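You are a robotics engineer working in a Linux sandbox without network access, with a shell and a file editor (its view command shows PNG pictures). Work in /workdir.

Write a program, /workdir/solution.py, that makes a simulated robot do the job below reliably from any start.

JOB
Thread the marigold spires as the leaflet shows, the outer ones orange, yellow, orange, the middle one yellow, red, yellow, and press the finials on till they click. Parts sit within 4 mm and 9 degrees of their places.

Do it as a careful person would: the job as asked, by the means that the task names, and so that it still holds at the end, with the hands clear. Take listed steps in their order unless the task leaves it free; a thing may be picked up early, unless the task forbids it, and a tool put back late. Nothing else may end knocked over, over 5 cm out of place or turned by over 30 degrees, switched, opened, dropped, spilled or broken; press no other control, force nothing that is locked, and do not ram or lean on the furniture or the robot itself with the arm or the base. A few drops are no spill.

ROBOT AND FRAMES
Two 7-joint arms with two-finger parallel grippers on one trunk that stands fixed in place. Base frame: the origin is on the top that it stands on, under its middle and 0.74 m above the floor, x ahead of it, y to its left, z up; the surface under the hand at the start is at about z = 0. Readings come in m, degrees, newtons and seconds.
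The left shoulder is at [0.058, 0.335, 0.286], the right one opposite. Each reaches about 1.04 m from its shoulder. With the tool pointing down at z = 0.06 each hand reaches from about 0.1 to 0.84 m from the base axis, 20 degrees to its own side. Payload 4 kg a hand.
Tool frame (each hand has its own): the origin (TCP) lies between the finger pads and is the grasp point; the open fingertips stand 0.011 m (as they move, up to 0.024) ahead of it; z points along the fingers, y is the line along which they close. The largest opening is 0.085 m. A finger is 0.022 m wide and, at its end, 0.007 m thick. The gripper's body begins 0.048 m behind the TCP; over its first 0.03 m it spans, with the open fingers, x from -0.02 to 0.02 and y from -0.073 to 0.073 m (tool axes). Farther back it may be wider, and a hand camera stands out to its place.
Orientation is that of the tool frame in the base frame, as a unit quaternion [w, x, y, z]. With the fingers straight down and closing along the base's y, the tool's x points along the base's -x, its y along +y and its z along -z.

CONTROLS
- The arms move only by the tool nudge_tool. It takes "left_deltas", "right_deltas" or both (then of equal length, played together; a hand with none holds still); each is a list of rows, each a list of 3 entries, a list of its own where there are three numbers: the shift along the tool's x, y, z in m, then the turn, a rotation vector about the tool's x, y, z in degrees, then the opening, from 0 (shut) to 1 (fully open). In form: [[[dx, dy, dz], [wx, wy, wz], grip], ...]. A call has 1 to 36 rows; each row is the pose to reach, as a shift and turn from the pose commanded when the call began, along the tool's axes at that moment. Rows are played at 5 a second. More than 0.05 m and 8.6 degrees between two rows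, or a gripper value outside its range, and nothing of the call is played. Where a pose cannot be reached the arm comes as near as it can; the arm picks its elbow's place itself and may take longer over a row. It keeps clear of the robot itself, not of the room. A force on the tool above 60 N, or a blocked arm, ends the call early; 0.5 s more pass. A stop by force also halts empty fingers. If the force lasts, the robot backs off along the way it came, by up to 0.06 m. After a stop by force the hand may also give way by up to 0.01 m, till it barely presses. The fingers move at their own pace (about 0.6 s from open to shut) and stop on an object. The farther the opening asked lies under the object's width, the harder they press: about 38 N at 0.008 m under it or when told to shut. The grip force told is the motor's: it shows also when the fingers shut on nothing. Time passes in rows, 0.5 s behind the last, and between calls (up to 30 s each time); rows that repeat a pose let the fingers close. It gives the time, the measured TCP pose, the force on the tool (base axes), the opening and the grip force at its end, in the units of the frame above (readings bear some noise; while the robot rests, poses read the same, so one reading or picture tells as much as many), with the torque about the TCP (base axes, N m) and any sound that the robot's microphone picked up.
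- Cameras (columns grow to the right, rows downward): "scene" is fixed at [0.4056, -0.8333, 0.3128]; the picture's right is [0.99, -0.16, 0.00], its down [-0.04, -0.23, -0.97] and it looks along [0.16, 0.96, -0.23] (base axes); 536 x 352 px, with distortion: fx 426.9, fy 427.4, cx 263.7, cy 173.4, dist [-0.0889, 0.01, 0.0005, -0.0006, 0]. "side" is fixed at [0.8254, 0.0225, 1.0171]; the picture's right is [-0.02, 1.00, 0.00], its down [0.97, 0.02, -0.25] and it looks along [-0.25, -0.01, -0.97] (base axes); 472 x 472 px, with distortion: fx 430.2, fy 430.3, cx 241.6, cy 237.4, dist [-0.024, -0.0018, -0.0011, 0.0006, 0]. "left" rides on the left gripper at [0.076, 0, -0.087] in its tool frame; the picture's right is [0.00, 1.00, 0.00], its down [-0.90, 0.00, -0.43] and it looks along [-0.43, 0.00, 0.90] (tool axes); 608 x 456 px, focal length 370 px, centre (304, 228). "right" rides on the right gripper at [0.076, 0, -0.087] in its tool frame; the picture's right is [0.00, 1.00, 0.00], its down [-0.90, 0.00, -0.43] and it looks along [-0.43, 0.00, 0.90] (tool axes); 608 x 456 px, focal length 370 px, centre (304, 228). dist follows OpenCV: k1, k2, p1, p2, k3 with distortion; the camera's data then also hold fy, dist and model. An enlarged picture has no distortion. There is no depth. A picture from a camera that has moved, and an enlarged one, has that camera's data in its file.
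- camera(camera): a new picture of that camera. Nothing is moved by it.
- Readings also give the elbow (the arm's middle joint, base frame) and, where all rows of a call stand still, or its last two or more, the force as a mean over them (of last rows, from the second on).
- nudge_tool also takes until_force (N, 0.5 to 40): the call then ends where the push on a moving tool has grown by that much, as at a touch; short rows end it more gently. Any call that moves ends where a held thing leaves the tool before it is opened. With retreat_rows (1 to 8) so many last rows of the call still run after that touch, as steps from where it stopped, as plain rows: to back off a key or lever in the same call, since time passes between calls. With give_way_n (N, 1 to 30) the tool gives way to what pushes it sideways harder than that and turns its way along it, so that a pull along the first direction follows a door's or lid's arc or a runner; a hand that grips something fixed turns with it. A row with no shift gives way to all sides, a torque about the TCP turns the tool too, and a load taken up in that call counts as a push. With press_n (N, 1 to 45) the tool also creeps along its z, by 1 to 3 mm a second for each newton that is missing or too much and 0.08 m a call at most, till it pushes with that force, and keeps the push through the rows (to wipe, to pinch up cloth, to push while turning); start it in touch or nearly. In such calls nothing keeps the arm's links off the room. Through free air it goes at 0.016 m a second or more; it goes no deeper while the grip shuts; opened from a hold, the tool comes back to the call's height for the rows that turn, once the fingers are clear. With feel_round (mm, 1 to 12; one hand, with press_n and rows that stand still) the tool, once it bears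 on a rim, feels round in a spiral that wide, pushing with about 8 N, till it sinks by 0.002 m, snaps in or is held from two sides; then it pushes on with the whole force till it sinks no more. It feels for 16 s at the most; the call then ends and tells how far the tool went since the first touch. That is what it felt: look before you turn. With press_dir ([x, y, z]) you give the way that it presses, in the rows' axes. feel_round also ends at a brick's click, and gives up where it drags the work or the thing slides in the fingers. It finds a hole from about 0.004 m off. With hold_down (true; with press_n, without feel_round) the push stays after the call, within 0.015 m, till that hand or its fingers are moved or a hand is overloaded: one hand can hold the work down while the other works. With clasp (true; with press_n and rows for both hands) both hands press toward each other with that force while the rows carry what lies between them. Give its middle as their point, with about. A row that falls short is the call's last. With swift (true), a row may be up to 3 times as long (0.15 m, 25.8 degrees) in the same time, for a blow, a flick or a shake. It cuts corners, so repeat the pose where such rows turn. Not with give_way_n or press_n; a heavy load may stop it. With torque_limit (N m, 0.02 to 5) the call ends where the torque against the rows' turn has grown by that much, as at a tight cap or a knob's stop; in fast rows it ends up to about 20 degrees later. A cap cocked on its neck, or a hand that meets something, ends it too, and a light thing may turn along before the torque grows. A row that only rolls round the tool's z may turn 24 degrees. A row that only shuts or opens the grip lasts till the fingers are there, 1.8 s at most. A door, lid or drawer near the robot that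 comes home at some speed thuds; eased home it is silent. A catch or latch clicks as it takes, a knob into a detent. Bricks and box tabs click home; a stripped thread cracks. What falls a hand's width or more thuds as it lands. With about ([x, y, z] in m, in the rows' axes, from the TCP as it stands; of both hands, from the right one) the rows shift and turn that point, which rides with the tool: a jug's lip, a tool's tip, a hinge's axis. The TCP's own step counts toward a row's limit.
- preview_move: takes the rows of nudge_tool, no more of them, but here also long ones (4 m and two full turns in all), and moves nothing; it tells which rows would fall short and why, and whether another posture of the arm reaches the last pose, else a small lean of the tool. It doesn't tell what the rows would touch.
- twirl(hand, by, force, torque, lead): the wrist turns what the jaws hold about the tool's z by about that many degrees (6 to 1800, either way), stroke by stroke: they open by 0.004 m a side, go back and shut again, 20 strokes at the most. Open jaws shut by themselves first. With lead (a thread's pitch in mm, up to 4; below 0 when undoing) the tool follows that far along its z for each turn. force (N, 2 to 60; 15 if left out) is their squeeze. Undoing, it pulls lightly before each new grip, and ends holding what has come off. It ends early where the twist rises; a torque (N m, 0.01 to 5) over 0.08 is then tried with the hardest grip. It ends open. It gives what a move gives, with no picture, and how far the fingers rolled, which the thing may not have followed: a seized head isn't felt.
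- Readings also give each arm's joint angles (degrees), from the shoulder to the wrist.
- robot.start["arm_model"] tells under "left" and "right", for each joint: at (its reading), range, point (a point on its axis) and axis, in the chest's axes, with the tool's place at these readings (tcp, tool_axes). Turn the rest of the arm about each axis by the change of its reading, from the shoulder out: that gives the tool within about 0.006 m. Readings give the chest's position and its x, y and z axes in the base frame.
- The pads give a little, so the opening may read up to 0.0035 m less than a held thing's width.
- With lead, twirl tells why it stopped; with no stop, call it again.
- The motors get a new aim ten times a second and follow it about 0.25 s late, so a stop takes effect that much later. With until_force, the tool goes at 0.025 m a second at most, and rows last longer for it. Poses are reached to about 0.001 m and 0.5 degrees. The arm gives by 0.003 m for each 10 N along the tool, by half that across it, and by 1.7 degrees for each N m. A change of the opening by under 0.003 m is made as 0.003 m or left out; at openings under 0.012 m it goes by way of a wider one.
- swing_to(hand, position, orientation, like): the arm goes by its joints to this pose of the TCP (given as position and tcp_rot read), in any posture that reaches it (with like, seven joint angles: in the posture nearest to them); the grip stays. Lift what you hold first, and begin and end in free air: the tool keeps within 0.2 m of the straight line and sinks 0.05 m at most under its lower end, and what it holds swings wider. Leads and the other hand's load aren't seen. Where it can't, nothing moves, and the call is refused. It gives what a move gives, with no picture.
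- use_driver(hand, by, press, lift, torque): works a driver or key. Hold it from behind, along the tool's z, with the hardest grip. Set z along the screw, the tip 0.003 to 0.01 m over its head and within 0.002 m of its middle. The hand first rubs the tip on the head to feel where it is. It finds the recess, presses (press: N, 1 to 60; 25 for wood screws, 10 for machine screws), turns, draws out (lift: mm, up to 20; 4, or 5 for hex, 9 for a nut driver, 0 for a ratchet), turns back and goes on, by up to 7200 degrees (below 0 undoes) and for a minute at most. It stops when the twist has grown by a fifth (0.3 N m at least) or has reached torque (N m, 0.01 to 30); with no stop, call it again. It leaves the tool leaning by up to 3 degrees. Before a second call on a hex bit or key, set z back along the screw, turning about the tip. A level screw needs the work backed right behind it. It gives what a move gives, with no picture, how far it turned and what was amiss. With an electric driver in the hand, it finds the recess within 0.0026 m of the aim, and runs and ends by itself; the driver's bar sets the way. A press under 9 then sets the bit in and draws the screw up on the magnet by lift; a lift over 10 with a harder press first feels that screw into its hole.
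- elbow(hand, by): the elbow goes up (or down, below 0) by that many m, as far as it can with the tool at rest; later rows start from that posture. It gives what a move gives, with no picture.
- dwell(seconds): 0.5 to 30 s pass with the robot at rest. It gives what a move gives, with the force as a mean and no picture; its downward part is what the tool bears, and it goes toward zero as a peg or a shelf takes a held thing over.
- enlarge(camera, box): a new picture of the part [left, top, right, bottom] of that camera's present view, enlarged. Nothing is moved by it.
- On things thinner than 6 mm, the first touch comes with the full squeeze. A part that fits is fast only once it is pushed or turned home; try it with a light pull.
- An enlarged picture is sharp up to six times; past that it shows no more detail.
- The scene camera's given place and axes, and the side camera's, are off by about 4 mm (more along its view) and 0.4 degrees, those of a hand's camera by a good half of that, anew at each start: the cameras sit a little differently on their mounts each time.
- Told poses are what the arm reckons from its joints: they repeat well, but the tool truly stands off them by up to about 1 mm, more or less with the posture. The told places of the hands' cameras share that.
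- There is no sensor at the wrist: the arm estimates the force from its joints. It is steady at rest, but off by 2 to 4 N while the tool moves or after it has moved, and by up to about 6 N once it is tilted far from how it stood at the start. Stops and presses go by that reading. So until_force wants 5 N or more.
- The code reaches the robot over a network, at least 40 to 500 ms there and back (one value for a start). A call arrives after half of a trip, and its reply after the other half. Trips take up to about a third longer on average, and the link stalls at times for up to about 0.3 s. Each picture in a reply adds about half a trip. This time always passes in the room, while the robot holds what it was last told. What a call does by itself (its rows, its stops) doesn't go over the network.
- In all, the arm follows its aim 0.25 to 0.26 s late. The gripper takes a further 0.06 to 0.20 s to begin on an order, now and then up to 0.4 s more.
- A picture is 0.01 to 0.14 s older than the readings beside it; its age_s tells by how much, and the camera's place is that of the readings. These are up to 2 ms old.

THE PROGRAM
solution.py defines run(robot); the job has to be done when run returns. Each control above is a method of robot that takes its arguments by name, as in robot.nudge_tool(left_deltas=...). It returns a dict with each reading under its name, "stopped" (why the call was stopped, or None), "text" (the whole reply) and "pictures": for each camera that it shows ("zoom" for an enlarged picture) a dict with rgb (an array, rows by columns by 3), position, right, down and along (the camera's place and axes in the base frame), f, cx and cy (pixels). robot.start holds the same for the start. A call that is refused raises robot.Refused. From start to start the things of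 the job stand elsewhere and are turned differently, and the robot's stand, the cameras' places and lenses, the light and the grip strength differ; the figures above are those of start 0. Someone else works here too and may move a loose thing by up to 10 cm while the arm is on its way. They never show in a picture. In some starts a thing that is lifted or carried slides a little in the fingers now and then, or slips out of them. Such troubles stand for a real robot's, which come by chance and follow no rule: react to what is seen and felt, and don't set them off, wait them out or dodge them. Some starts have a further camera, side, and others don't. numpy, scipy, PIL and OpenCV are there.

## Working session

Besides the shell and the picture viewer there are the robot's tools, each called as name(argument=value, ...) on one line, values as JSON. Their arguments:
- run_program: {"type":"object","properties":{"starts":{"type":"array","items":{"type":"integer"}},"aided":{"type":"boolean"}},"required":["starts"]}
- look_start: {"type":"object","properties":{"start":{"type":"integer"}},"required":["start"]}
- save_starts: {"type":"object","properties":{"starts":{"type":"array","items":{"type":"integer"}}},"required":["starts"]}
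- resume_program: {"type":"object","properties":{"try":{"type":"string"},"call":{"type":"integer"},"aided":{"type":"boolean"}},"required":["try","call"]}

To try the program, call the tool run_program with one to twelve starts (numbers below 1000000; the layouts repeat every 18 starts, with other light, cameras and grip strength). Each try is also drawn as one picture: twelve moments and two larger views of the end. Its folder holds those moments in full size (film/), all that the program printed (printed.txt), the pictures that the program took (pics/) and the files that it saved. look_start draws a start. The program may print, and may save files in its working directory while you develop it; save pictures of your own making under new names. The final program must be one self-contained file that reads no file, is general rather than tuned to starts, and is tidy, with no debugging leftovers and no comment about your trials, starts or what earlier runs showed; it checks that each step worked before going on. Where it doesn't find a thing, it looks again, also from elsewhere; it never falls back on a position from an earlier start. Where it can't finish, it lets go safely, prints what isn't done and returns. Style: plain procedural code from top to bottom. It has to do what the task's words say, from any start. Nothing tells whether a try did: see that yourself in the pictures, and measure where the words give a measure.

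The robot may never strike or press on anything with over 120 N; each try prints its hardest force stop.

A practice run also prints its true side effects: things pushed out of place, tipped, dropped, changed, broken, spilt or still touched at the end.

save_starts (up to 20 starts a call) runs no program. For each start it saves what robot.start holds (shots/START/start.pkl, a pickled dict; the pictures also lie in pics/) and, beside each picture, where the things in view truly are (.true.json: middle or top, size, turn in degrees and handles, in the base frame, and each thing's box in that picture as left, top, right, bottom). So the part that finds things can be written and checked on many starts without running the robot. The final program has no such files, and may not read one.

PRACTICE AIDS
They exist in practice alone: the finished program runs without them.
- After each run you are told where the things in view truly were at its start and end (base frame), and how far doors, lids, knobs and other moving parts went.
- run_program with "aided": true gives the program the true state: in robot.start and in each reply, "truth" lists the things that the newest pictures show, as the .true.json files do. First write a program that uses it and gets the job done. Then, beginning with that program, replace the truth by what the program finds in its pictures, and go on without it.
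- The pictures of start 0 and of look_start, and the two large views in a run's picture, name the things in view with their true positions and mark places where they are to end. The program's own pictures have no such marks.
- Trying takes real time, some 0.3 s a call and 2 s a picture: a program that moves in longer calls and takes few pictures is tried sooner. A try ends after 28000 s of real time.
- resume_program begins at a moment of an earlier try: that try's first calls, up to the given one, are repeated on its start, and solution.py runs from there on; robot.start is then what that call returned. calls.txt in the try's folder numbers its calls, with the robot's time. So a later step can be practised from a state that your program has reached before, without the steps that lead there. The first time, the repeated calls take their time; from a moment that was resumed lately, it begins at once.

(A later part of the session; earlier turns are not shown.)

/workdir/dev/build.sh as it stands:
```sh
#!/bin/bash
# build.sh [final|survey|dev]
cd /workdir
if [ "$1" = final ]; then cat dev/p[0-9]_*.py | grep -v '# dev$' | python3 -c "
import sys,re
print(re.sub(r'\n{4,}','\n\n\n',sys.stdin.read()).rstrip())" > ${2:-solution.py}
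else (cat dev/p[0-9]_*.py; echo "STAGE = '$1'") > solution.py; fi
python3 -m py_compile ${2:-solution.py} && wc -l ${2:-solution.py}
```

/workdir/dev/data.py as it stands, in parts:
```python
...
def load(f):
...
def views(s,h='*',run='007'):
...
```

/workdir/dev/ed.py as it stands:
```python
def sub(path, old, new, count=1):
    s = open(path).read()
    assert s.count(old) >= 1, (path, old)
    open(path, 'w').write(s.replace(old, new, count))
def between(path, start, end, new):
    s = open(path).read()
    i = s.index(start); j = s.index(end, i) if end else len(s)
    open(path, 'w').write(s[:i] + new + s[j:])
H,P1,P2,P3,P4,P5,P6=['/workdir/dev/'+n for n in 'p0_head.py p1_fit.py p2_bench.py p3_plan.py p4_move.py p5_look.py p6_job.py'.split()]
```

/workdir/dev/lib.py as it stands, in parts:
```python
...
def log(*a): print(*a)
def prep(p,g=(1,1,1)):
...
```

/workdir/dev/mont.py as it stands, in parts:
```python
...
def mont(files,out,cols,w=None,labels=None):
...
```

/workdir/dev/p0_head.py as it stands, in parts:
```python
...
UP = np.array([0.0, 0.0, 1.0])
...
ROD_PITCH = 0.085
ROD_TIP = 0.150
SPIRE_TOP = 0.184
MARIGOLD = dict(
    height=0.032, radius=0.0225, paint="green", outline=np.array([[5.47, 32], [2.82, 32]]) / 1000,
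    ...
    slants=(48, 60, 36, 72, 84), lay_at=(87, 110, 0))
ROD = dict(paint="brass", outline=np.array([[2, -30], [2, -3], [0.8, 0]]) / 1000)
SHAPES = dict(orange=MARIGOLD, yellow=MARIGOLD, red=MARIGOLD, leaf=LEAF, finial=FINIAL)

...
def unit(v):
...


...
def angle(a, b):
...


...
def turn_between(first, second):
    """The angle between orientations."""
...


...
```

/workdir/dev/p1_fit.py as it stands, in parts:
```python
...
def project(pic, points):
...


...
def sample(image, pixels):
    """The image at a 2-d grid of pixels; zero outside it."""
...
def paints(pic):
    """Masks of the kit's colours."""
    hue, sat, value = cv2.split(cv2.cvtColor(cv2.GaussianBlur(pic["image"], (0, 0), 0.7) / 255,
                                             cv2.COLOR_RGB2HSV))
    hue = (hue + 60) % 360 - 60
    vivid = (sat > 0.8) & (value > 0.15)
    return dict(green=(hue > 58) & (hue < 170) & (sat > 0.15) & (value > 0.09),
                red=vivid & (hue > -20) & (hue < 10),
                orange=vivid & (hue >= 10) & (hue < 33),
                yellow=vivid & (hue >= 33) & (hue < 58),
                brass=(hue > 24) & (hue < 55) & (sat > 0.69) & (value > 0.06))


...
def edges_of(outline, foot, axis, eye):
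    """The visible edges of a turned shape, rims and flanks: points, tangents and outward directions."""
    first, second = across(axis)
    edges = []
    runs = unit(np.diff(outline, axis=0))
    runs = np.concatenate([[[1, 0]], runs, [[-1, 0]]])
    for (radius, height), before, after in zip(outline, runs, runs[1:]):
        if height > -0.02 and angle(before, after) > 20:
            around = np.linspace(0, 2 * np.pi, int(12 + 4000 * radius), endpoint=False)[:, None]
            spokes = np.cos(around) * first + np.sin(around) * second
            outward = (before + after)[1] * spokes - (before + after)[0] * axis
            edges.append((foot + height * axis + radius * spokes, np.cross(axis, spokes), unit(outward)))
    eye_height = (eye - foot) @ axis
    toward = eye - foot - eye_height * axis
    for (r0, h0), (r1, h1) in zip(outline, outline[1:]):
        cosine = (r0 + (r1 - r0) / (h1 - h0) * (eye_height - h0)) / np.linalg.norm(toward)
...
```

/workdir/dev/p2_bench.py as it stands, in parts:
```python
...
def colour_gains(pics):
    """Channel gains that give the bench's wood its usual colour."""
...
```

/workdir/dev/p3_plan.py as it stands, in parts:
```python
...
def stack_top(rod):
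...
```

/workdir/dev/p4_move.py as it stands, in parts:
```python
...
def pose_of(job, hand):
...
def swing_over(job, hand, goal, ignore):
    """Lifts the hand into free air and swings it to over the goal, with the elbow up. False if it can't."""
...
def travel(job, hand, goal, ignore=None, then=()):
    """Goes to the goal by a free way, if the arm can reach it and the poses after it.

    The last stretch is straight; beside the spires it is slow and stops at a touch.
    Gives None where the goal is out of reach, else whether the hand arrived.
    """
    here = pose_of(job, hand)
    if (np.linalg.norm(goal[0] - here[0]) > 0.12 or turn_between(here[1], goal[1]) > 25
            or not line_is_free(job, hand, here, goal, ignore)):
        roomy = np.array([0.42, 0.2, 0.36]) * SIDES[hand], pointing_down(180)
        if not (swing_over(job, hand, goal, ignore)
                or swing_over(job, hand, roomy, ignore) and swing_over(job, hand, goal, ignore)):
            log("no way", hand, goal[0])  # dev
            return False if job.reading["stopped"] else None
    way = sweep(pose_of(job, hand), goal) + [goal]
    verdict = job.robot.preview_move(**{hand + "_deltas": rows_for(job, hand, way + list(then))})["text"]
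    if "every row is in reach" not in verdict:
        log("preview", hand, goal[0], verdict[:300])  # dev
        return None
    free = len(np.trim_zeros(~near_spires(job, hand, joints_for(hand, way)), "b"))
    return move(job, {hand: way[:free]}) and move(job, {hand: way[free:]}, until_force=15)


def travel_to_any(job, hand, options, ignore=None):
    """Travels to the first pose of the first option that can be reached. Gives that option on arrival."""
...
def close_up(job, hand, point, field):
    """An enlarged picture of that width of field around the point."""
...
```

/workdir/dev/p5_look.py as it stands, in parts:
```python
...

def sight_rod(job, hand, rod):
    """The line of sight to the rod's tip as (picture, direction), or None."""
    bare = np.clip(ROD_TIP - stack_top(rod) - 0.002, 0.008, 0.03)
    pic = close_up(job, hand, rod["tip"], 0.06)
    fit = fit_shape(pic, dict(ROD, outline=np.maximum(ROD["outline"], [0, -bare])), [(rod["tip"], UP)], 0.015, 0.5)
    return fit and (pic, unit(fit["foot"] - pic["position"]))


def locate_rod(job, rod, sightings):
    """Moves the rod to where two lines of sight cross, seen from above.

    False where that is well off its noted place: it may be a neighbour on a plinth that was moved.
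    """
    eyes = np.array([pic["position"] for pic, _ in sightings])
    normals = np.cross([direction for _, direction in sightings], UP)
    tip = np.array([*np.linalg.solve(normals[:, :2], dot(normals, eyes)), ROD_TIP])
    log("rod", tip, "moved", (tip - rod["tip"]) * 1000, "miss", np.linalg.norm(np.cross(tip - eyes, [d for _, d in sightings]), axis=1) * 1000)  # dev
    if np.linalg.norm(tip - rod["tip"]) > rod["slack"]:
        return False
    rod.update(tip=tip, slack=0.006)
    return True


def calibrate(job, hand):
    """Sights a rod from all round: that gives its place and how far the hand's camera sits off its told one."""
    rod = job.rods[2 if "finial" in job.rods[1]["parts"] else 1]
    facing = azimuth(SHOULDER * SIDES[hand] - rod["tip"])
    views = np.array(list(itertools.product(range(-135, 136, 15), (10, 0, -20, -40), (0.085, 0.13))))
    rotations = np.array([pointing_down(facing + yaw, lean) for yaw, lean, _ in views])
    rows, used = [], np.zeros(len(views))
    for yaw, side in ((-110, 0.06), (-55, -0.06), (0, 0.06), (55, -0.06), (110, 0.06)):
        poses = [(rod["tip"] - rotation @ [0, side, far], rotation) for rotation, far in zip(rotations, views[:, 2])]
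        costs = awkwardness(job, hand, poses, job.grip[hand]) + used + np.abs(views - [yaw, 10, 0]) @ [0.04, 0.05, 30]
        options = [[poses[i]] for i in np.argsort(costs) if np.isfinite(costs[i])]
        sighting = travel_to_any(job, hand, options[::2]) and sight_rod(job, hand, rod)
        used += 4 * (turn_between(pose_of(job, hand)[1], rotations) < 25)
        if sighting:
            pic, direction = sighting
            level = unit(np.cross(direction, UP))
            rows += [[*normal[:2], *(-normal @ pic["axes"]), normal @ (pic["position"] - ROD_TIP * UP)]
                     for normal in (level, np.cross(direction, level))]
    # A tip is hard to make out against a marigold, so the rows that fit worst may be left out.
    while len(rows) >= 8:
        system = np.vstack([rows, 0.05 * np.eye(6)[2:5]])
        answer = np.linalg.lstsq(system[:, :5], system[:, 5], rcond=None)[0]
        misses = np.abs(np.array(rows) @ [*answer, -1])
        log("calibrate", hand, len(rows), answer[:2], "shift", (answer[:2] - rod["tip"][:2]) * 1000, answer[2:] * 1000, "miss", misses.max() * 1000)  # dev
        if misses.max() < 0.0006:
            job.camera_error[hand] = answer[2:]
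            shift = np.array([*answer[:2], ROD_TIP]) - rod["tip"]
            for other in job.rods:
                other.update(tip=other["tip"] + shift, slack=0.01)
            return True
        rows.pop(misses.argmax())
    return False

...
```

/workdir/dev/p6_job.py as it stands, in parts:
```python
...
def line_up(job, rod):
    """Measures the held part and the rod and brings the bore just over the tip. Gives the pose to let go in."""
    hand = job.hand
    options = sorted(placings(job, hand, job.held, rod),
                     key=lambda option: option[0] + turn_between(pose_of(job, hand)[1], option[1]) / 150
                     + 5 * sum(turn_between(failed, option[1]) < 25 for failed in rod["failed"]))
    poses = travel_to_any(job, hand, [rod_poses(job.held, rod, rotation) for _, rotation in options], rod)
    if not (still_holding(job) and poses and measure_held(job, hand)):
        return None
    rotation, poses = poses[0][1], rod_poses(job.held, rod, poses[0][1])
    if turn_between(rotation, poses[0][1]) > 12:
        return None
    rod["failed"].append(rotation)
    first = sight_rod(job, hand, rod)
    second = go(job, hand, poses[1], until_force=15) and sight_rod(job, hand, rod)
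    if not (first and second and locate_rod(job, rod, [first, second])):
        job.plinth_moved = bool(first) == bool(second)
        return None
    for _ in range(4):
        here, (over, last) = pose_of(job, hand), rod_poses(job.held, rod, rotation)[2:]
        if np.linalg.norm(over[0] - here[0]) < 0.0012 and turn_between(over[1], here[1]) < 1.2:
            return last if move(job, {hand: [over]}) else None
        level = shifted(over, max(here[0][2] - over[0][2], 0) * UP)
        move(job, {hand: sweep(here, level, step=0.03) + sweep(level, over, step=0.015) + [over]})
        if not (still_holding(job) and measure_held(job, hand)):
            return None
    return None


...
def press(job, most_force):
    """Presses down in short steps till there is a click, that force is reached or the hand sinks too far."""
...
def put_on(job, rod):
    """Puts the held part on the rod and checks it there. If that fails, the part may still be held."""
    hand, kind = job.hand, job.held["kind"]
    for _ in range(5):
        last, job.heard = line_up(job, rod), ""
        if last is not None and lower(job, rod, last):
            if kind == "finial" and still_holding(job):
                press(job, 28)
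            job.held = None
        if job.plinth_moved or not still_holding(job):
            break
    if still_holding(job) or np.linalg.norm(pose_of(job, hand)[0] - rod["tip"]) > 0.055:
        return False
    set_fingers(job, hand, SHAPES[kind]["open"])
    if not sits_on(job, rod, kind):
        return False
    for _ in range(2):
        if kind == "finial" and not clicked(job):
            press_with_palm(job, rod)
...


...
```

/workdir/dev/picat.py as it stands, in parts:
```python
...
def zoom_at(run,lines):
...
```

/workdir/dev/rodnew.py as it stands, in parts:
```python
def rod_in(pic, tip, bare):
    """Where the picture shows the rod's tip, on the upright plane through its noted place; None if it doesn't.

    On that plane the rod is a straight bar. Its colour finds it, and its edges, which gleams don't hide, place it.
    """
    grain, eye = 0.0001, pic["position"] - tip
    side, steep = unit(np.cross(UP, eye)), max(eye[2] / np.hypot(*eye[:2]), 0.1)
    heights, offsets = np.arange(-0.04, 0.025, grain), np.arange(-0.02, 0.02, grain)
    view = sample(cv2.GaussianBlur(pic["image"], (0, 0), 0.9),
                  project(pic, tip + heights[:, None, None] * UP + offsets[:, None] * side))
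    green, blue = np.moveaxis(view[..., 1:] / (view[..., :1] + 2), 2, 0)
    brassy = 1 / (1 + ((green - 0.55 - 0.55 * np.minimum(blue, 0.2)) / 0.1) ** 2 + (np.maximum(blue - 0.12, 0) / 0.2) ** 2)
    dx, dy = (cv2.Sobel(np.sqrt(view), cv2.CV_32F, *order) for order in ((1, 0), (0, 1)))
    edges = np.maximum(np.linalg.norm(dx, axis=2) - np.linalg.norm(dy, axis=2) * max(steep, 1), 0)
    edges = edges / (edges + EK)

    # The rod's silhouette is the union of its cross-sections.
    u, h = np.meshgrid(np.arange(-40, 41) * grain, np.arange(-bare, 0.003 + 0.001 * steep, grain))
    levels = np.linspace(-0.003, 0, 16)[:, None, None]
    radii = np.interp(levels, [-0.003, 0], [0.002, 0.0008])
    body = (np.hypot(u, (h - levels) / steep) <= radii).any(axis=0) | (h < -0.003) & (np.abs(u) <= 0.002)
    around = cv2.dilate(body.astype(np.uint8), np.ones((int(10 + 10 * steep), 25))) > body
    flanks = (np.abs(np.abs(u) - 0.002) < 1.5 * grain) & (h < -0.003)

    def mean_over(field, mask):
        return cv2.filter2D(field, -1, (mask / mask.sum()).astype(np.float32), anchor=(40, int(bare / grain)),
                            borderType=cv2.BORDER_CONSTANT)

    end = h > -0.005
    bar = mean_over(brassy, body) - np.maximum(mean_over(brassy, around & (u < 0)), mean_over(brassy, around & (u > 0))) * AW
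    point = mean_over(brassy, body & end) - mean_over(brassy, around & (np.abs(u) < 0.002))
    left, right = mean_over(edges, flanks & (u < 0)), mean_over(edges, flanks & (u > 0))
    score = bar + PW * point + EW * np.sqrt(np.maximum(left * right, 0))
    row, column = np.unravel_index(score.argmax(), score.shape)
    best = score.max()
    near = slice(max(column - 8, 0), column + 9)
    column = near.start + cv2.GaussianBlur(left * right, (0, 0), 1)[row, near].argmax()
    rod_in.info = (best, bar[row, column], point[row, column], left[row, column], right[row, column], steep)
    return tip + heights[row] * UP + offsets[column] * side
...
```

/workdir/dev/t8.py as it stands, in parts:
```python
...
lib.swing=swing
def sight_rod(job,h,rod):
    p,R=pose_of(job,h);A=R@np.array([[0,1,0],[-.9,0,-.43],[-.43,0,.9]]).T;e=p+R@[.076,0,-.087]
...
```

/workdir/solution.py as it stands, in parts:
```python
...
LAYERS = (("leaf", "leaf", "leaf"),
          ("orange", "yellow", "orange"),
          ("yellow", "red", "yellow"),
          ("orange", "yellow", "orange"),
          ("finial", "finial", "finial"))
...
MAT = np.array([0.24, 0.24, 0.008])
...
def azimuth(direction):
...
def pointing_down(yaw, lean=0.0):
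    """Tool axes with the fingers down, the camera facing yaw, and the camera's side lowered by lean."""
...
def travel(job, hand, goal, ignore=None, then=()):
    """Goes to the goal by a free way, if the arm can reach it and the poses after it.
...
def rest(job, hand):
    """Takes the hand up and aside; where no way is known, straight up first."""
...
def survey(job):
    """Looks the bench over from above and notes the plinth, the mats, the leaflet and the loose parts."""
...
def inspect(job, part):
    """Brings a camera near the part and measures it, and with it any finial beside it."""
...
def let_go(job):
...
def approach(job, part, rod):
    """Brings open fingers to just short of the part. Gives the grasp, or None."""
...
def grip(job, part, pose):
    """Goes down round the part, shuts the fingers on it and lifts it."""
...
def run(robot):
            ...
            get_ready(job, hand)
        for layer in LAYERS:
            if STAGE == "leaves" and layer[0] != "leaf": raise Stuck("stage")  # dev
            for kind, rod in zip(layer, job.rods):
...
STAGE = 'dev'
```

```bash
cd /workdir/dev; cat > e50.py <<'EOF'
from ed import *
sub(H,'''ROD = dict(paint="brass", outline=np.array([[2, -30], [2, -3], [0.8, 0]]) / 1000)\n''','')
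sub(H,'ROD_TIP = 0.150\n','ROD_TIP = 0.150\nROD_RADIUS, ROD_POINT, ROD_END_RADIUS = 0.002, 0.003, 0.0008\n')
sub(P1,'if height > -0.02 and angle(before, after) > 20:','if angle(before, after) > 20:')
sub(P1,'''    return dict(green=(hue > 58) & (hue < 170) & (sat > 0.15) & (value > 0.09),''',
'''    glaring = (sat < 0.4) & (value < 0.85)
    return dict(green=(hue > 58 - 7 * glaring) & (hue < 170) & (sat > 0.15) & (value > 0.09),''')
s=open(P1).read().rstrip()+'''


def rod_in(pic, tip, bare):
    """Where the picture shows a rod's tip, on the upright plane through its noted place; None if it doesn't.

    On that plane the rod is a straight bar. Its colour finds it, and its edges, which gleams don't hide, place it.
    """
    grain, eye = 0.0001, pic["position"] - tip
    side, steep = unit(np.cross(UP, eye)), np.clip(eye[2] / np.hypot(*eye[:2]), 0.1, 4)
    heights, offsets = np.arange(-0.05, 0.03, grain), np.arange(-0.02, 0.02, grain)
    view = sample(cv2.GaussianBlur(pic["image"], (0, 0), 0.9),
                  project(pic, tip + heights[:, None, None] * UP + offsets[:, None] * side))
    green, blue = cv2.split(view[..., 1:] / (view[..., :1] + 2))
    brassy = 1 / (1 + (10 * green - 5.5 - 5.5 * np.minimum(blue, 0.2)) ** 2 + np.maximum(5 * blue - 0.6, 0) ** 2)
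    dx, dy = (np.linalg.norm(cv2.Sobel(np.sqrt(view), cv2.CV_32F, *order), axis=2) for order in ((1, 0), (0, 1)))
    edges = 1 - 1.5 / (1.5 + np.maximum(dx - dy * max(steep, 1), 0))

    u, h = np.meshgrid(np.arange(-40, 41) * grain, np.arange(-bare, 0.003 + 0.001 * steep, grain))
    shaft, levels = h < -ROD_POINT, np.linspace(-ROD_POINT, 0, 16)[:, None, None]
    radii = np.interp(levels, [-ROD_POINT, 0], [ROD_RADIUS, ROD_END_RADIUS])
    body = (np.hypot(u, (h - levels) / steep) <= radii).any(axis=0) | shaft & (np.abs(u) <= ROD_RADIUS)
    around = cv2.dilate(body.astype(np.uint8), np.ones((int(10 + 10 * steep), 25))) > body

    def mean(field, mask):
        return cv2.filter2D(field, -1, mask / mask.sum(), anchor=(40, int(bare / grain)), borderType=0)

    bar = mean(brassy, body) - np.maximum(mean(brassy, around & (u < 0)), mean(brassy, around & (u > 0))) / 2
    point = mean(brassy, body & (h > -0.005)) - mean(brassy, around & (np.abs(u) < ROD_RADIUS))
    flanks = np.prod([mean(edges, shaft & (np.abs(u - way * ROD_RADIUS) < 1.5 * grain)) for way in (-1, 1)], axis=0)
    score = (bar + point / 2 + 1.5 * np.sqrt(np.abs(flanks))) * (np.abs(heights) < 0.004 + 0.015 * steep)[:, None]
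    row, column = np.unravel_index(score.argmax(), score.shape)
    column = (cv2.GaussianBlur(flanks, (0, 0), 1)[row] * (np.abs(offsets - offsets[column]) < 0.0008)).argmax()
    log("   fit", tip + heights[row] * UP + offsets[column] * side, "rod agree %.2f steep %.1f" % (score.max(), steep))  # dev
    return tip + heights[row] * UP + offsets[column] * side if score.max() > 1.25 else None


'''
open(P1,'w').write(s)
between(P5,'def sight_rod','def calibrate','''def sight_rod(job, hand, rod):
    """Two planes through the camera and the rod's tip, each as (picture, normal); none if it isn't seen."""
    pic = close_up(job, hand, rod["tip"], 0.06)
    tip = rod_in(pic, rod["tip"], np.clip(ROD_TIP - stack_top(rod) - 0.001, 0.008, 0.025))
    if tip is None:
        return []
    direction = unit(tip - pic["position"])
    level = unit(np.cross(direction, UP))
    return [(pic, level), (pic, np.cross(direction, level))]


def locate_rod(job, rod, planes):
    """Moves the rod to where the planes of two sightings meet.

    False where they don't, or do so well off its noted place: that may be a neighbour on a plinth that was moved.
    """
    system = np.array([[*normal, normal @ pic["position"]] for pic, normal in planes]) * [[1], [0.4], [1], [0.4]]
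    tip = np.linalg.lstsq(system[:, :3], system[:, 3], rcond=None)[0]
    log("rod", tip, "moved", (tip - rod["tip"]) * 1000, "miss", np.abs(system @ [*tip, -1]) * 1000)  # dev
    if np.linalg.norm(tip - rod["tip"]) > rod["slack"] or np.abs(system @ [*tip, -1]).max() > 0.0008:
        return False
    rod.update(tip=np.array([*tip[:2], ROD_TIP]), slack=0.007)
    return True


''')
between(P5,'        sighting = travel_to_any','    # A tip is hard','''        planes = travel_to_any(job, hand, options[::2]) and sight_rod(job, hand, rod) or []
        rows += [[*normal[:2], *(-normal @ pic["axes"]), normal @ (pic["position"] - ROD_TIP * UP)]
                 for pic, normal in planes]
        used += 4 * (turn_between(pose_of(job, hand)[1], rotations) < 25)
''')
sub(P5,'''    # A tip is hard to make out against a marigold, so the rows that fit worst may be left out.\n''','')
sub(P5,'misses.max() < 0.0006','misses.max() < 0.0007')
sub(P6,'locate_rod(job, rod, [first, second])','locate_rod(job, rod, first + second)')
sub(P6,'press(job, 28)','press(job, 34)')
sub(P4,'''        if not (swing_over(job, hand, goal, ignore)
                or swing_over(job, hand, roomy, ignore) and swing_over(job, hand, goal, ignore)):
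''','''        if not (swing_over(job, hand, goal, ignore) or not job.reading["stopped"]
                and swing_over(job, hand, roomy, ignore) and swing_over(job, hand, goal, ignore)):
''')
EOF
python3 e50.py
cat > t18.py <<'EOF'
# two-view location and calibration with the new finder
from lib import *
import lib,pickle,re
lib.log=lambda *a:None
from picat import zoom_at
def planes(p,tip,bare):
    f=rod_in(p,tip,bare)
    if f is None: return []
    d=unit(f-p['position']);lv=unit(np.cross(d,UP));return [(p,lv),(p,np.cross(d,lv))]
D=pickle.load(open('rodpics.pkl','rb'));R=[]
for a,b in zip(D[::2],D[1::2]):
    P=sum([planes(prep(dict(o['pic']),o['gain']),o['prior'],np.clip(ROD_TIP-o['top']-.001,.008,.025)) for o in(a,b)],[])
    if len(P)<4: print('unseen',a['name']);continue
    sy=np.array([[*n,n@p['position']] for p,n in P])*[[1],[.4],[1],[.4]];t=np.linalg.lstsq(sy[:,:3],sy[:,3],rcond=None)[0]
    R.append([a['top'],np.linalg.norm((t-a['tip'])[:2])*1e3,(t[2]-.15)*1e3,abs(sy@[*t,-1]).max()*1e3])
    if R[-1][1]>1.8 or R[-1][3]>.5: print(a['name'],a['own'],np.round(R[-1],2))
R=np.array(R)
for top in np.unique(R[:,0]): r=R[R[:,0]==top];print(top,'xy',np.percentile(r[:,1],[50,90,100]).round(2),'z',np.percentile(r[:,2],[0,50,100]).round(2),'miss',np.percentile(r[:,3],[50,90,100]).round(2))
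for d in sorted(glob.glob('/workdir/runs/01[4567]_*')):
    run,s=d.split('/')[-1].split('_start');Lg=open(d+'/log.txt').read().split('\n');k=0
    for i,l in enumerate(Lg):
        if l.startswith('calibrate') and not Lg[i-1].startswith('calibrate'):
            k+=1
            if k>2: break
            h=l.split()[1];n=int(l.split()[2])//2;tip=np.array([*eval(re.findall(r'\[.*?\]',l)[0]),.15])+[.003,-.002,0]
            lines=[j+1 for j in range(i) if Lg[j].startswith('   fit')][-n:]
            G=colour_gains(views(s,h,run)[:7]);P=sum([planes(prep(load(f),G),tip,.025) for f in zoom_at(f'{run}_start{s}',lines)],[])
            rows=[[*n[:2],*(-n@np.column_stack([p['right'],p['down'],p['along']])),n@(p['position']-ROD_TIP*UP)] for p,n in P]
            sy=np.vstack([rows,.05*np.eye(6)[2:5]]);a=np.linalg.lstsq(sy[:,:5],sy[:,5],rcond=None)[0]
            print(run,s,h,len(rows),'%.2f'%(np.abs(np.array(rows)@[*a,-1]).max()*1e3),(a[2:]*1e3).round(1),'old',np.round(eval(re.findall(r'\[.*?\]',l)[2]),1),l.split()[-1])
EOF
python3 t18.py
```

```text
start14:429 red False [0.08 2.37 2.4  0.04]
start14:561 yellow False [0.11 2.3  2.08 0.02]
start14:601 orange True [0.11 3.78 2.28 0.04]
start14:621 orange True [0.11 3.72 2.69 0.06]
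start14:641 orange True [0.11 3.85 1.84 0.1 ]
start28:883 finial False [0.14 1.99 0.57 0.03]
0.028 xy [0.09 0.43 0.86] z [-1.03 -0.09  0.42] miss [0.04 0.15 0.29]
0.044 xy [0.18 0.37 0.64] z [-1.21 -0.17  0.42] miss [0.06 0.1  0.14]
0.076 xy [0.14 0.58 2.37] z [-1.01 -0.06  2.4 ] miss [0.06 0.13 0.22]
0.108 xy [0.26 1.1  3.85] z [-0.82 -0.09  2.69] miss [0.04 0.11 0.17]
0.14 xy [0.69 1.25 1.99] z [-1.09  0.13  0.81] miss [0.04 0.11 0.23]
014 1 right 8 0.47 [ 0.4  0.4 -3.6] old [ 0.3  0.2 -3.3] 0.5298
014 1 left 8 0.11 [ 1.5 -0.4 -1.1] old [ 1.5 -0.5 -1. ] 0.1199
014 14 left 8 0.22 [ 2.8 -0.5 -2.1] old [ 2.8 -0.6 -1.8] 0.1119
014 14 right 8 2.87 [ 1.2  1.2 -5.8] old [ 2.6  0.5 -5.6] 1.4712
014 23 right 8 0.11 [ 1.2 -2.5 -0.9] old [ 1.2 -2.6 -0.9] 0.1498
014 23 left 8 0.29 [ 0.4 -0.6  7.2] old [ 0.4 -0.7  7.2] 0.1094
014 24 right 8 0.06 [-0.1  0.3 -2.9] old [-0.1  0.3 -2.8] 0.0472
014 24 left 8 0.09 [ 1.  -1.6  1.6] old [ 0.9 -1.8  2. ] 0.0752
014 25 right 8 0.16 [ 1.  -0.6 -6.1] old [ 0.9 -0.6 -6. ] 0.1321
014 25 left 8 0.19 [-0.5 -1.3 -2.2] old [-0.6 -1.5 -2. ] 0.2546
014 26 right 8 0.14 [-1.9 -0.5 -2. ] old [-2.1 -0.7 -1.7] 0.0945
014 26 right 8 0.10 [-1.8 -0.4 -1.8] old [0. 0. 0.] 0.289
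015 14 left 10 0.09 [ 2.7 -0.7 -2.1] old [ 2.7 -0.7 -2. ] 0.1909
015 14 right 10 0.19 [ 2.4 -1.3  2.5] old [ 2.5 -1.3  2.9] 0.1465
016 1 left 10 0.36 [ 1.4 -0.3 -1.6] old [ 1.3 -0.4 -1.5] 0.3184
016 1 right 10 0.43 [ 0.4  0.5 -3.4] old [ 0.3  0.3 -3.2] 0.3991
016 14 left 10 0.23 [ 2.7 -0.6 -2.1] old [ 2.7 -0.9 -1.7] 0.7562
016 14 right 10 0.31 [ 2.4 -1.3  2.3] old [ 2.5 -1.4  1.3] 0.6261
016 23 left 10 0.08 [ 0.6 -0.6  7.1] old [ 0.5 -0.7  7. ] 0.1644
016 23 right 10 0.15 [ 1.1 -2.5 -0.8] old [ 1.1 -2.6 -0.8] 0.1509
016 24 left 10 0.34 [ 1.3 -1.6  1.8] old [ 1.2 -1.7  1.9] 0.1587
016 24 right 10 0.26 [ 0.   0.4 -3.2] old [ 0.   0.3 -3.2] 0.152
016 26 left 10 0.29 [0.8 0.  0.5] old [ 0.8 -0.   0.5] 0.272
016 26 right 10 0.26 [-2.1 -0.6 -1.9] old [-2.1 -0.8 -1.8] 0.0841
017 27 left 10 0.33 [ 1.  -0.2  5.9] old [ 1.  -0.4  6.1] 0.2979
017 27 right 10 0.23 [-1.4  1.   1.8] old [-1.4  0.9  1.9] 0.2245
017 28 left 10 0.14 [ 1.7 -0.9  0. ] old [ 1.7 -0.9  0. ] 0.1771
017 28 right 10 0.19 [0.7 0.5 0.1] old [0.7 0.5 0. ] 0.2717
017 29 left 10 0.29 [-1.2  0.1  0.2] old [-1.2  0.1  0.4] 0.3609
017 29 right 10 0.35 [ 1.3 -0.1  2.7] old [ 1.3 -0.1  2.8] 0.3522
017 30 left 10 0.38 [-1.  -0.1  0.6] old [-1.  -0.1  0.7] 0.3972
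017 30 right 10 0.44 [ 2.  -2.1 -1. ] old [ 2.  -2.2 -1. ] 0.417
017 31 left 10 0.11 [1.7 0.7 3.6] old [1.7 0.5 3.9] 0.1632
017 31 right 10 0.46 [0.7 0.3 2.6] old [0.8 0.3 3. ] 0.5246
017 33 left 10 0.20 [ 1.  -2.3 -1. ] old [ 1.  -2.4 -0.8] 0.2677
017 33 right 10 0.22 [-0.4  1.2  1.2] old [-0.5  1.   1.4] 0.1355
017 34 left 10 0.16 [ 0.5 -0.1 -0.8] old [ 0.5 -0.2 -0.7] 0.0497
017 34 right 10 0.20 [-1.2 -0.7  0.4] old [-1.2 -0.8  0.5] 0.2229
```

```bash
cd /workdir/dev; python3 - <<'EOF'
from ed import *
sub(P6,'''        for layer in LAYERS:
''','''        if STAGE == "test": return test(job)  # dev
        for layer in LAYERS:
''')
sub('/workdir/dev/build.sh','''echo "STAGE = '$1'")''','''echo "STAGE = '$1'"; [ "$1" = test ] && cat dev/x_$2.py; true)''')
sub('/workdir/dev/build.sh','python3 -m py_compile ${2:-solution.py} && wc -l ${2:-solution.py}','O=solution.py; [ "$1" = final ] && O=${2:-solution.py}; python3 -m py_compile $O && wc -l $O')
EOF
cat > x_drop.py <<'EOF'


def test(job):
    import json
    rng = np.random.default_rng(int(job.parts[0]["foot"][0] * 1e4))
    todo = [p for p in job.parts if p["kind"] == "leaf"] + [p for p in job.parts if p["kind"] in ("orange", "red", "yellow")]
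    for part in todo:
        grasp = inspect(job, part) and approach(job, part, job.rods[1])
        if not (grasp and grip(job, part, grasp["pose"])):
            continue
        here = pose_of(job, job.hand)
        lean, z = rng.choice([0, -15, -30, -60]), rng.uniform(0.12, 0.24)
        yaw = azimuth(here[1][:, 0])
        place = here[0] * [1, 1, 0] + z * UP
        ok = travel(job, job.hand, (place, pointing_down(yaw + 180, lean)))
        let_go(job)
        job.robot.dwell(seconds=3)
        pic = job.robot.camera(camera="scene")
        log("DROP", part["kind"], place, "lean", lean, ok, [(t["name"][:6], np.round(t["centre"], 3).tolist(), t["tilt"]) for t in pic["truth"] if abs(t["tilt"]) > 25 and "finial" not in t["name"]])
    survey(job)
    truth = job.robot.camera(camera="scene")["truth"]
    json.dump(truth, open("truth.json", "w"), default=lambda a: a.tolist())
    for t in truth:
        if t["tilt"] > 25 and "finial" not in t["name"] and t["centre"][2] > -0.01:
            part = dict(kind="leaf" if "leaf" in t["name"] else t["name"].split()[0], foot=np.array(t["centre"]) * [1, 1, 0] + MAT[2] * UP, axis=UP)
            log("LOOK", t["name"], t["centre"], t["tilt"])
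            inspect(job, part)
    rest(job, job.hand)
EOF
cd ..; python3 -c "
import json;print(json.load(open('shots/0/pics/000_scene.true.json'))[:2] if 0 else open(__import__('glob').glob('shots/0/pics/*scene*true*')[0]).read()[:700])"; dev/build.sh test drop
```

```text
{"time_s": 0.0, "things": [{"name": "teak plinth", "centre": [0.487, 0.048, 0.075], "size": [0.25, 0.085, 0.15], "yaw": 97.0, "tilt": 0, "foot_top_z": [0.0, 0.15], "box": [207, 145, 270, 243]}, {"name": "leaf ring", "centre": [0.309, -0.185, 0.016], "size": [0.055, 0.055, 0.016], "yaw": 81.0, "tilt": 0, "foot_top_z": [0.008, 0.024], "box": [119, 255, 155, 276]}, {"name": "leaf ring", "centre": [0.478, -0.229, 0.016], "size": [0.055, 0.055, 0.016], "yaw": -139.0, "tilt": 0, "foot_top_z": [0.008, 0.024], "box": [229, 259, 265, 280]}, {"name": "leaf ring", "centre": [0.271, -0.092, 0.014], "size": [0.055, 0.055, 0.016], "yaw": -61.0, "tilt": 18, "foot_top_z": [-0.005, 0.032], "box": [107, 238, 
1438 solution.py
```

run_program(starts=[0,26,33], aided=true)

```text
start 0: the program ran to its end; ended at 479 s after 335 calls; force stops 0; side effects: none; picture: runs/018_start0/film.png
truly, at the start (base frame, m): teak plinth middle [0.487, 0.048, 0.075], turned 97.0 degrees; leaf ring middle [0.309, -0.185, 0.016], turned 81.0 degrees; leaf ring middle [0.478, -0.229, 0.016], turned -139.0 degrees; leaf ring middle [0.271, -0.092, 0.014], turned -61.0 degrees; orange silk marigold middle [0.725, 0.098, 0.024], turned 128.0 degrees; yellow silk marigold middle [0.851, 0.197, 0.024], turned 168.0 degrees; orange silk marigold middle [0.788, 0.147, 0.024], turned -152.0 degrees; yellow silk marigold middle [0.801, 0.26, 0.024], turned -112.0 degrees; red silk marigold middle [0.752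, 0.323, 0.024], turned -72.0 degrees; yellow silk marigold middle [0.626, 0.224, 0.024], turned -32.0 degrees; orange silk marigold middle [0.676, 0.161, 0.024], turned 8.0 degrees; yellow silk marigold middle [0.689, 0.273, 0.024], turned 48.0 degrees; orange silk marigold middle [0.738, 0.21, 0.024], turned 88.0 degrees; brass finial middle [0.314, -0.289, 0.018], turned -161.0 degrees; brass finial middle [0.409, -0.254, 0.018], turned 133.0 degrees; brass finial middle [0.452, -0.156, 0.018], turned -109.0 degrees
truly, at the end (base frame, m): teak plinth middle [0.487, 0.048, 0.075], turned 97.0 degrees; leaf ring middle [0.326, -0.158, 0.016], turned 113.0 degrees; leaf ring middle [0.477, -0.217, 0.016], turned -118.0 degrees; leaf ring middle [0.263, -0.089, 0.012], turned -59.0 degrees; orange silk marigold middle [0.61, 0.036, 0.016], turned 143.0 degrees; yellow silk marigold middle [0.545, 0.222, 0.019], turned 113.0 degrees; orange silk marigold middle [0.601, 0.173, 0.02], turned -169.0 degrees; yellow silk marigold middle [0.806, 0.203, 0.026], turned 130.0 degrees; red silk marigold middle [0.344, 0.115, 0.016], turned 26.0 degrees; yellow silk marigold middle [0.656, 0.226, 0.024], turned -5.0 degrees; orange silk marigold middle [0.674, 0.162, 0.024], turned 8.0 degrees; yellow silk marigold middle [0.712, 0.276, 0.024], turned 24.0 degrees; orange silk marigold middle [0.768, 0.217, 0.026], turned 135.0 degrees; brass finial middle [0.314, -0.289, 0.018], turned -161.0 degrees; brass finial middle [0.409, -0.254, 0.018], turned 133.0 degrees; brass finial middle [0.452, -0.156, 0.018], turned -109.0 degrees

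start 26: the program ran to its end; ended at 535 s after 362 calls; force stops 0; side effects: spire leaves1 on the floor; picture: runs/018_start26/film.png
truly, at the start (base frame, m): teak plinth middle [0.499, 0.008, 0.075], turned 83.0 degrees; leaf ring middle [0.718, -0.257, 0.015], turned 65.0 degrees; leaf ring middle [0.464, -0.308, 0.013], turned 91.0 degrees; leaf ring middle [0.543, -0.268, 0.016], turned 10.0 degrees; orange silk marigold middle [0.664, 0.229, 0.024], turned -171.0 degrees; yellow silk marigold middle [0.64, 0.387, 0.024], turned -131.0 degrees; orange silk marigold middle [0.652, 0.308, 0.024], turned -91.0 degrees; yellow silk marigold middle [0.561, 0.375, 0.024], turned -51.0 degrees; red silk marigold middle [0.459, 0.371, 0.024], turned -10.0 degrees; yellow silk marigold middle [0.506, 0.204, 0.024], turned 29.0 degrees; orange silk marigold middle [0.585, 0.216, 0.024], turned 69.0 degrees; yellow silk marigold middle [0.494, 0.283, 0.024], turned 109.0 degrees; orange silk marigold middle [0.573, 0.295, 0.024], turned 149.0 degrees; brass finial middle [0.641, -0.404, 0.018], turned 12.0 degrees; brass finial middle [0.653, -0.352, 0.018], turned 135.0 degrees; brass finial middle [0.702, -0.134, 0.01], turned -109.0 degrees
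truly, at the end (base frame, m): teak plinth middle [0.499, 0.008, 0.075], turned 83.0 degrees; leaf ring middle [0.643, -0.183, -0.732], turned -55.0 degrees; leaf ring middle [0.417, -0.28, 0.008], turned 82.0 degrees; leaf ring middle [0.636, -0.206, 0.016], turned -52.0 degrees; orange silk marigold middle [0.664, 0.248, 0.03], turned -95.0 degrees; yellow silk marigold middle [0.651, 0.375, 0.024], turned -137.0 degrees; orange silk marigold middle [0.647, 0.285, 0.024], turned -84.0 degrees; yellow silk marigold middle [0.522, 0.36, 0.027], turned 30.0 degrees; red silk marigold middle [0.479, 0.356, 0.026], turned -8.0 degrees; yellow silk marigold middle [0.483, 0.203, 0.029], turned -31.0 degrees; orange silk marigold middle [0.616, 0.165, 0.019], turned -8.0 degrees; yellow silk marigold middle [0.382, 0.258, 0.016], turned -73.0 degrees; orange silk marigold middle [0.565, 0.298, 0.029], turned 154.0 degrees; brass finial middle [0.641, -0.404, 0.018], turned 12.0 degrees; brass finial middle [0.653, -0.352, 0.018], turned 135.0 degrees; brass finial middle [0.702, -0.134, 0.01], turned -109.0 degrees

start 33: the program ran to its end; ended at 458 s after 325 calls; force stops 0; side effects: none; picture: runs/018_start33/film.png
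truly, at the start (base frame, m): teak plinth middle [0.514, 0.012, 0.075], turned -47.0 degrees; leaf ring middle [0.548, -0.354, 0.016], turned -5.0 degrees; leaf ring middle [0.51, -0.266, 0.016], turned -158.0 degrees; leaf ring middle [0.534, -0.187, 0.016], turned -133.0 degrees; orange silk marigold middle [0.649, 0.221, 0.024], turned -175.0 degrees; yellow silk marigold middle [0.635, 0.381, 0.024], turned -135.0 degrees; orange silk marigold middle [0.642, 0.301, 0.024], turned -95.0 degrees; yellow silk marigold middle [0.556, 0.374, 0.024], turned -55.0 degrees; red silk marigold middle [0.472, 0.394, 0.024], turned 176.0 degrees; yellow silk marigold middle [0.489, 0.208, 0.024], turned 25.0 degrees; orange silk marigold middle [0.569, 0.215, 0.024], turned 65.0 degrees; yellow silk marigold middle [0.483, 0.288, 0.024], turned 105.0 degrees; orange silk marigold middle [0.562, 0.295, 0.024], turned 145.0 degrees; brass finial middle [0.641, -0.378, 0.019], turned 90.0 degrees; brass finial middle [0.628, -0.298, 0.019], turned 67.0 degrees; brass finial middle [0.621, -0.176, 0.019], turned 102.0 degrees
truly, at the end (base frame, m): teak plinth middle [0.514, 0.012, 0.075], turned -47.0 degrees; leaf ring middle [0.539, -0.351, 0.016], turned -1.0 degrees; leaf ring middle [0.511, -0.265, 0.016], turned -153.0 degrees; leaf ring middle [0.541, -0.18, 0.016], turned -130.0 degrees; orange silk marigold middle [0.661, 0.209, 0.024], turned 178.0 degrees; yellow silk marigold middle [0.635, 0.382, 0.024], turned -140.0 degrees; orange silk marigold middle [0.637, 0.281, 0.024], turned -87.0 degrees; yellow silk marigold middle [0.556, 0.374, 0.024], turned -59.0 degrees; red silk marigold middle [0.455, 0.379, 0.024], turned 172.0 degrees; yellow silk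 marigold middle [0.489, 0.208, 0.024], turned 25.0 degrees; orange silk marigold middle [0.534, 0.24, 0.026], turned -90.0 degrees; yellow silk marigold middle [0.485, 0.284, 0.027], turned 103.0 degrees; orange silk marigold middle [0.562, 0.296, 0.024], turned 144.0 degrees; brass finial middle [0.638, -0.378, 0.018], turned 166.0 degrees; brass finial middle [0.625, -0.297, 0.018], turned 144.0 degrees; brass finial middle [0.618, -0.177, 0.018], turned 178.0 degrees
```

```bash
cd /workdir; for s in 0 26 33; do echo "-- $s"; python3 -c "
import json
for t in json.load(open('runs/018_start$s/truth.json')):
    if 'finial' not in t['name'] and 'plinth' not in t['name']: print(t['name'][:6],t['centre'],t['tilt'],end=' | ')
print()"; grep -E "^DROP" runs/018_start$s/log.txt | cut -c1-62 | awk '{print $2,$5,$7}' | tr '\n' ';'; echo; grep -E "^survey" runs/018_start$s/log.txt | tail -1 | cut -c1-700; sed -n '/^LOOK/,$p' runs/018_start$s/log.txt | grep -E "^(LOOK|measure|   fit)" | cut -c1-130; done
python3 - <<'EOF'
import sys;sys.path.insert(0,'/workdir/dev')
from picat import zoom_at
from mont import mont
F=[];lab=[]
for s in(0,26,33):
    L=open(f'/workdir/runs/018_start{s}/log.txt').read().split('\n')
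    for i,l in enumerate(L):
        if l.startswith('LOOK'):
            j=i+1
            while j+1<len(L) and not L[j+1].startswith('LOOK'): j+=1
            k=[n for n in range(i,j+1) if L[n].startswith('   fit')]
            if k: F+=zoom_at(f'018_start{s}',[k[-1]+1]);lab.append(f'{s} '+l[5:]+' '+F[-1][-12:])
mont(F,'/tmp/m.png',4,400,lab)
EOF
```

```text
-- 0
leaf r [0.326, -0.158, 0.016] 0 | leaf r [0.477, -0.217, 0.016] 0 | leaf r [0.263, -0.089, 0.012] 13 | orange [0.61, 0.036, 0.016] 180 | yellow [0.545, 0.222, 0.019] 43 | orange [0.601, 0.173, 0.02] 43 | yellow [0.806, 0.203, 0.026] 134 | red si [0.344, 0.115, 0.016] 0 | yellow [0.656, 0.226, 0.024] 0 | orange [0.674, 0.162, 0.024] 0 | yellow [0.712, 0.276, 0.024] 0 | orange [0.768, 0.217, 0.026] 10 | 
leaf 0.1929] -15;leaf 0.1292] -30;leaf 0.1224] 0;yellow 0.218] -60;yellow 0.2084] -15;yellow 0.182] -60;orange 0.1392] -60;orange 0.1609] -15;orange 0.2368] -60;red 0.1631] -60;
survey [('yellow', [0.655, 0.225], 0.94), ('yellow', [0.712, 0.275], 0.94), ('leaf', [0.475, -0.218], 0.93), ('leaf', [0.325, -0.158], 0.93), ('yellow', [0.542, 0.22], 0.9), ('orange', [0.77, 0.215], 0.9), ('orange', [0.675, 0.162], 0.89), ('orange', [0.605, 0.175], 0.87), ('leaf', [0.265, -0.093], 0.84), ('red', [0.347, 0.115], 0.78), ('yellow', [0.81, 0.202], 0.68), ('finial', [0.31, -0.288], 0.81), ('finial', [0.41, -0.253], 0.79), ('finial', [0.447, -0.158], 0.78), ('finial', [0.617, 0.042], 0.54)]
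LOOK orange silk marigold [0.61, 0.036, 0.016] 180
   fit [0.6069, 0.0491, 0.0245] [0.7589, -0.1601, 0.6312] agree 0.28 painted 0.41
   fit [0.6019, 0.0356, -0.0227] [-0.0118, 0.021, 0.9997] agree 0.81 painted 0.85
measure orange [0.6017, 0.036, -0.0067] tilt 1.4 az 119 truth (24.2, [-8.3, -0.0, -22.7], 180)
LOOK yellow silk marigold [0.545, 0.222, 0.019] 43
   fit [0.5596, 0.2262, 0.0002] [-0.1004, -0.0961, 0.9903] agree 0.96 painted 1.00
measure yellow [0.558, 0.2246, 0.0161] tilt 8.0 az -136 truth (13.6, [13.0, 2.6, -2.9], 43)
LOOK orange silk marigold [0.601, 0.173, 0.02] 43
   fit [0.6033, 0.1746, -0.0009] [-0.3473, -0.2509, 0.9035] agree 0.49 painted 0.93
measure orange [0.5978, 0.1706, 0.0136] tilt 25.4 az -144 truth (7.6, [-3.2, -2.4, -6.4], 43)
LOOK yellow silk marigold [0.806, 0.203, 0.026] 134
   fit [0.8018, 0.1951, 0.0078] [-0.1463, 0.3819, 0.9125] agree 0.62 painted 1.00
measure yellow [0.7995, 0.2012, 0.0224] tilt 24.1 az 111 truth (7.6, [-6.5, -1.8, -3.6], 134)
-- 26
leaf r [0.643, -0.183, -0.732] 0 | leaf r [0.417, -0.28, 0.008] 0 | leaf r [0.636, -0.206, 0.016] 0 | orange [0.664, 0.248, 0.03] 113 | yellow [0.651, 0.375, 0.024] 0 | orange [0.647, 0.285, 0.024] 0 | yellow [0.522, 0.36, 0.027] 138 | red si [0.479, 0.356, 0.026] 14 | yellow [0.483, 0.203, 0.029] 90 | orange [0.616, 0.165, 0.019] 43 | yellow [0.382, 0.258, 0.016] 180 | orange [0.565, 0.298, 0.029] 90 | 
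leaf 0.1561] -30;leaf 0.196] -60;yellow 0.2321] 0;yellow 0.1296] -60;yellow 0.1853] 0;yellow 0.2231] -30;orange 0.174] -15;orange 0.1868] -60;orange 0.2334] 0;orange 0.1412] -60;red 0.1758] -60;
survey [('leaf', [0.637, -0.203], 0.94), ('yellow', [0.652, 0.377], 0.91), ('orange', [0.617, 0.17], 0.9), ('leaf', [0.42, -0.275], 0.85), ('red', [0.482, 0.357], 0.82), ('yellow', [0.482, 0.205], 0.8), ('orange', [0.562, 0.3], 0.79), ('yellow', [0.522, 0.362], 0.77), ('orange', [0.65, 0.285], 0.74), ('yellow', [0.385, 0.262], 0.64), ('finial', [0.642, -0.4], 0.7), ('finial', [0.65, -0.353], 0.69), ('finial', [0.705, -0.135], 0.58)]
LOOK orange silk marigold [0.664, 0.248, 0.03] 113
   fit [0.6817, 0.2403, -0.0038] [-0.162, 0.0535, 0.9853] agree 0.38 painted 1.00
LOOK yellow silk marigold [0.522, 0.36, 0.027] 138
   fit [0.5268, 0.3643, 0.034] [-0.0615, -0.114, 0.9916] agree 0.39 painted 1.00
LOOK yellow silk marigold [0.483, 0.203, 0.029] 90
   fit [0.4881, 0.1956, 0.0083] [-0.3262, -0.1502, 0.9333] agree 0.43 painted 0.30
LOOK orange silk marigold [0.616, 0.165, 0.019] 43
   fit [0.6148, 0.1659, 0.0033] [0.1447, -0.329, 0.9332] agree 0.54 painted 0.82
measure orange [0.6171, 0.1607, 0.0182] tilt 21.1 az -66 truth (4.5, [1.1, -4.3, -0.8], 43)
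LOOK yellow silk marigold [0.382, 0.258, 0.016] 180
   fit [0.3752, 0.2595, -0.0223] [-0.0543, -0.0299, 0.9981] agree 0.79 painted 0.91
measure yellow [0.3743, 0.2591, -0.0064] tilt 3.6 az -151 truth (23.7, [-7.7, 1.1, -22.4], 180)
LOOK orange silk marigold [0.565, 0.298, 0.029] 90
   fit [0.5856, 0.3014, 0.0109] [-0.2955, 0.1684, 0.9404] agree 0.46 painted 0.30
measure orange [0.5808, 0.3041, 0.0259] tilt 19.9 az 150 truth (17.2, [15.8, 6.1, -3.1], 90)
-- 33
leaf r [0.539, -0.351, 0.016] 0 | leaf r [0.511, -0.265, 0.016] 0 | leaf r [0.541, -0.18, 0.016] 0 | orange [0.661, 0.209, 0.024] 0 | yellow [0.635, 0.382, 0.024] 0 | orange [0.637, 0.281, 0.024] 0 | yellow [0.556, 0.374, 0.024] 0 | red si [0.455, 0.379, 0.024] 0 | yellow [0.489, 0.208, 0.024] 0 | orange [0.534, 0.24, 0.026] 134 | yellow [0.485, 0.284, 0.027] 43 | orange [0.562, 0.296, 0.024] 0 | 
leaf 0.1547] -15;leaf 0.2366] 0;leaf 0.12] 0;orange 0.1971] -15;orange 0.2213] -60;yellow 0.1301] 0;yellow 0.1745] -30;yellow 0.2264] 0;orange 0.1435] -30;red 0.2234] 0;
survey [('orange', [0.562, 0.297], 0.96), ('orange', [0.637, 0.282], 0.95), ('leaf', [0.54, -0.348], 0.95), ('leaf', [0.542, -0.178], 0.94), ('orange', [0.66, 0.21], 0.94), ('leaf', [0.512, -0.263], 0.94), ('yellow', [0.635, 0.382], 0.94), ('yellow', [0.485, 0.282], 0.93), ('yellow', [0.487, 0.21], 0.93), ('yellow', [0.555, 0.375], 0.93), ('red', [0.455, 0.38], 0.86), ('orange', [0.532, 0.242], 0.73), ('finial', [0.637, -0.373], 0.73), ('finial', [0.627, -0.29], 0.74), ('finial', [0.617, -0.17], 0.73)]
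LOOK orange silk marigold [0.534, 0.24, 0.026] 134
   fit [0.5316, 0.2481, 0.0154] [-0.0873, -0.092, 0.9919] agree 0.39 painted 0.72
LOOK yellow silk marigold [0.485, 0.284, 0.027] 43
   fit [0.4924, 0.2794, 0.018] [-0.347, 0.3755, 0.8594] agree 0.44 painted 1.00
```

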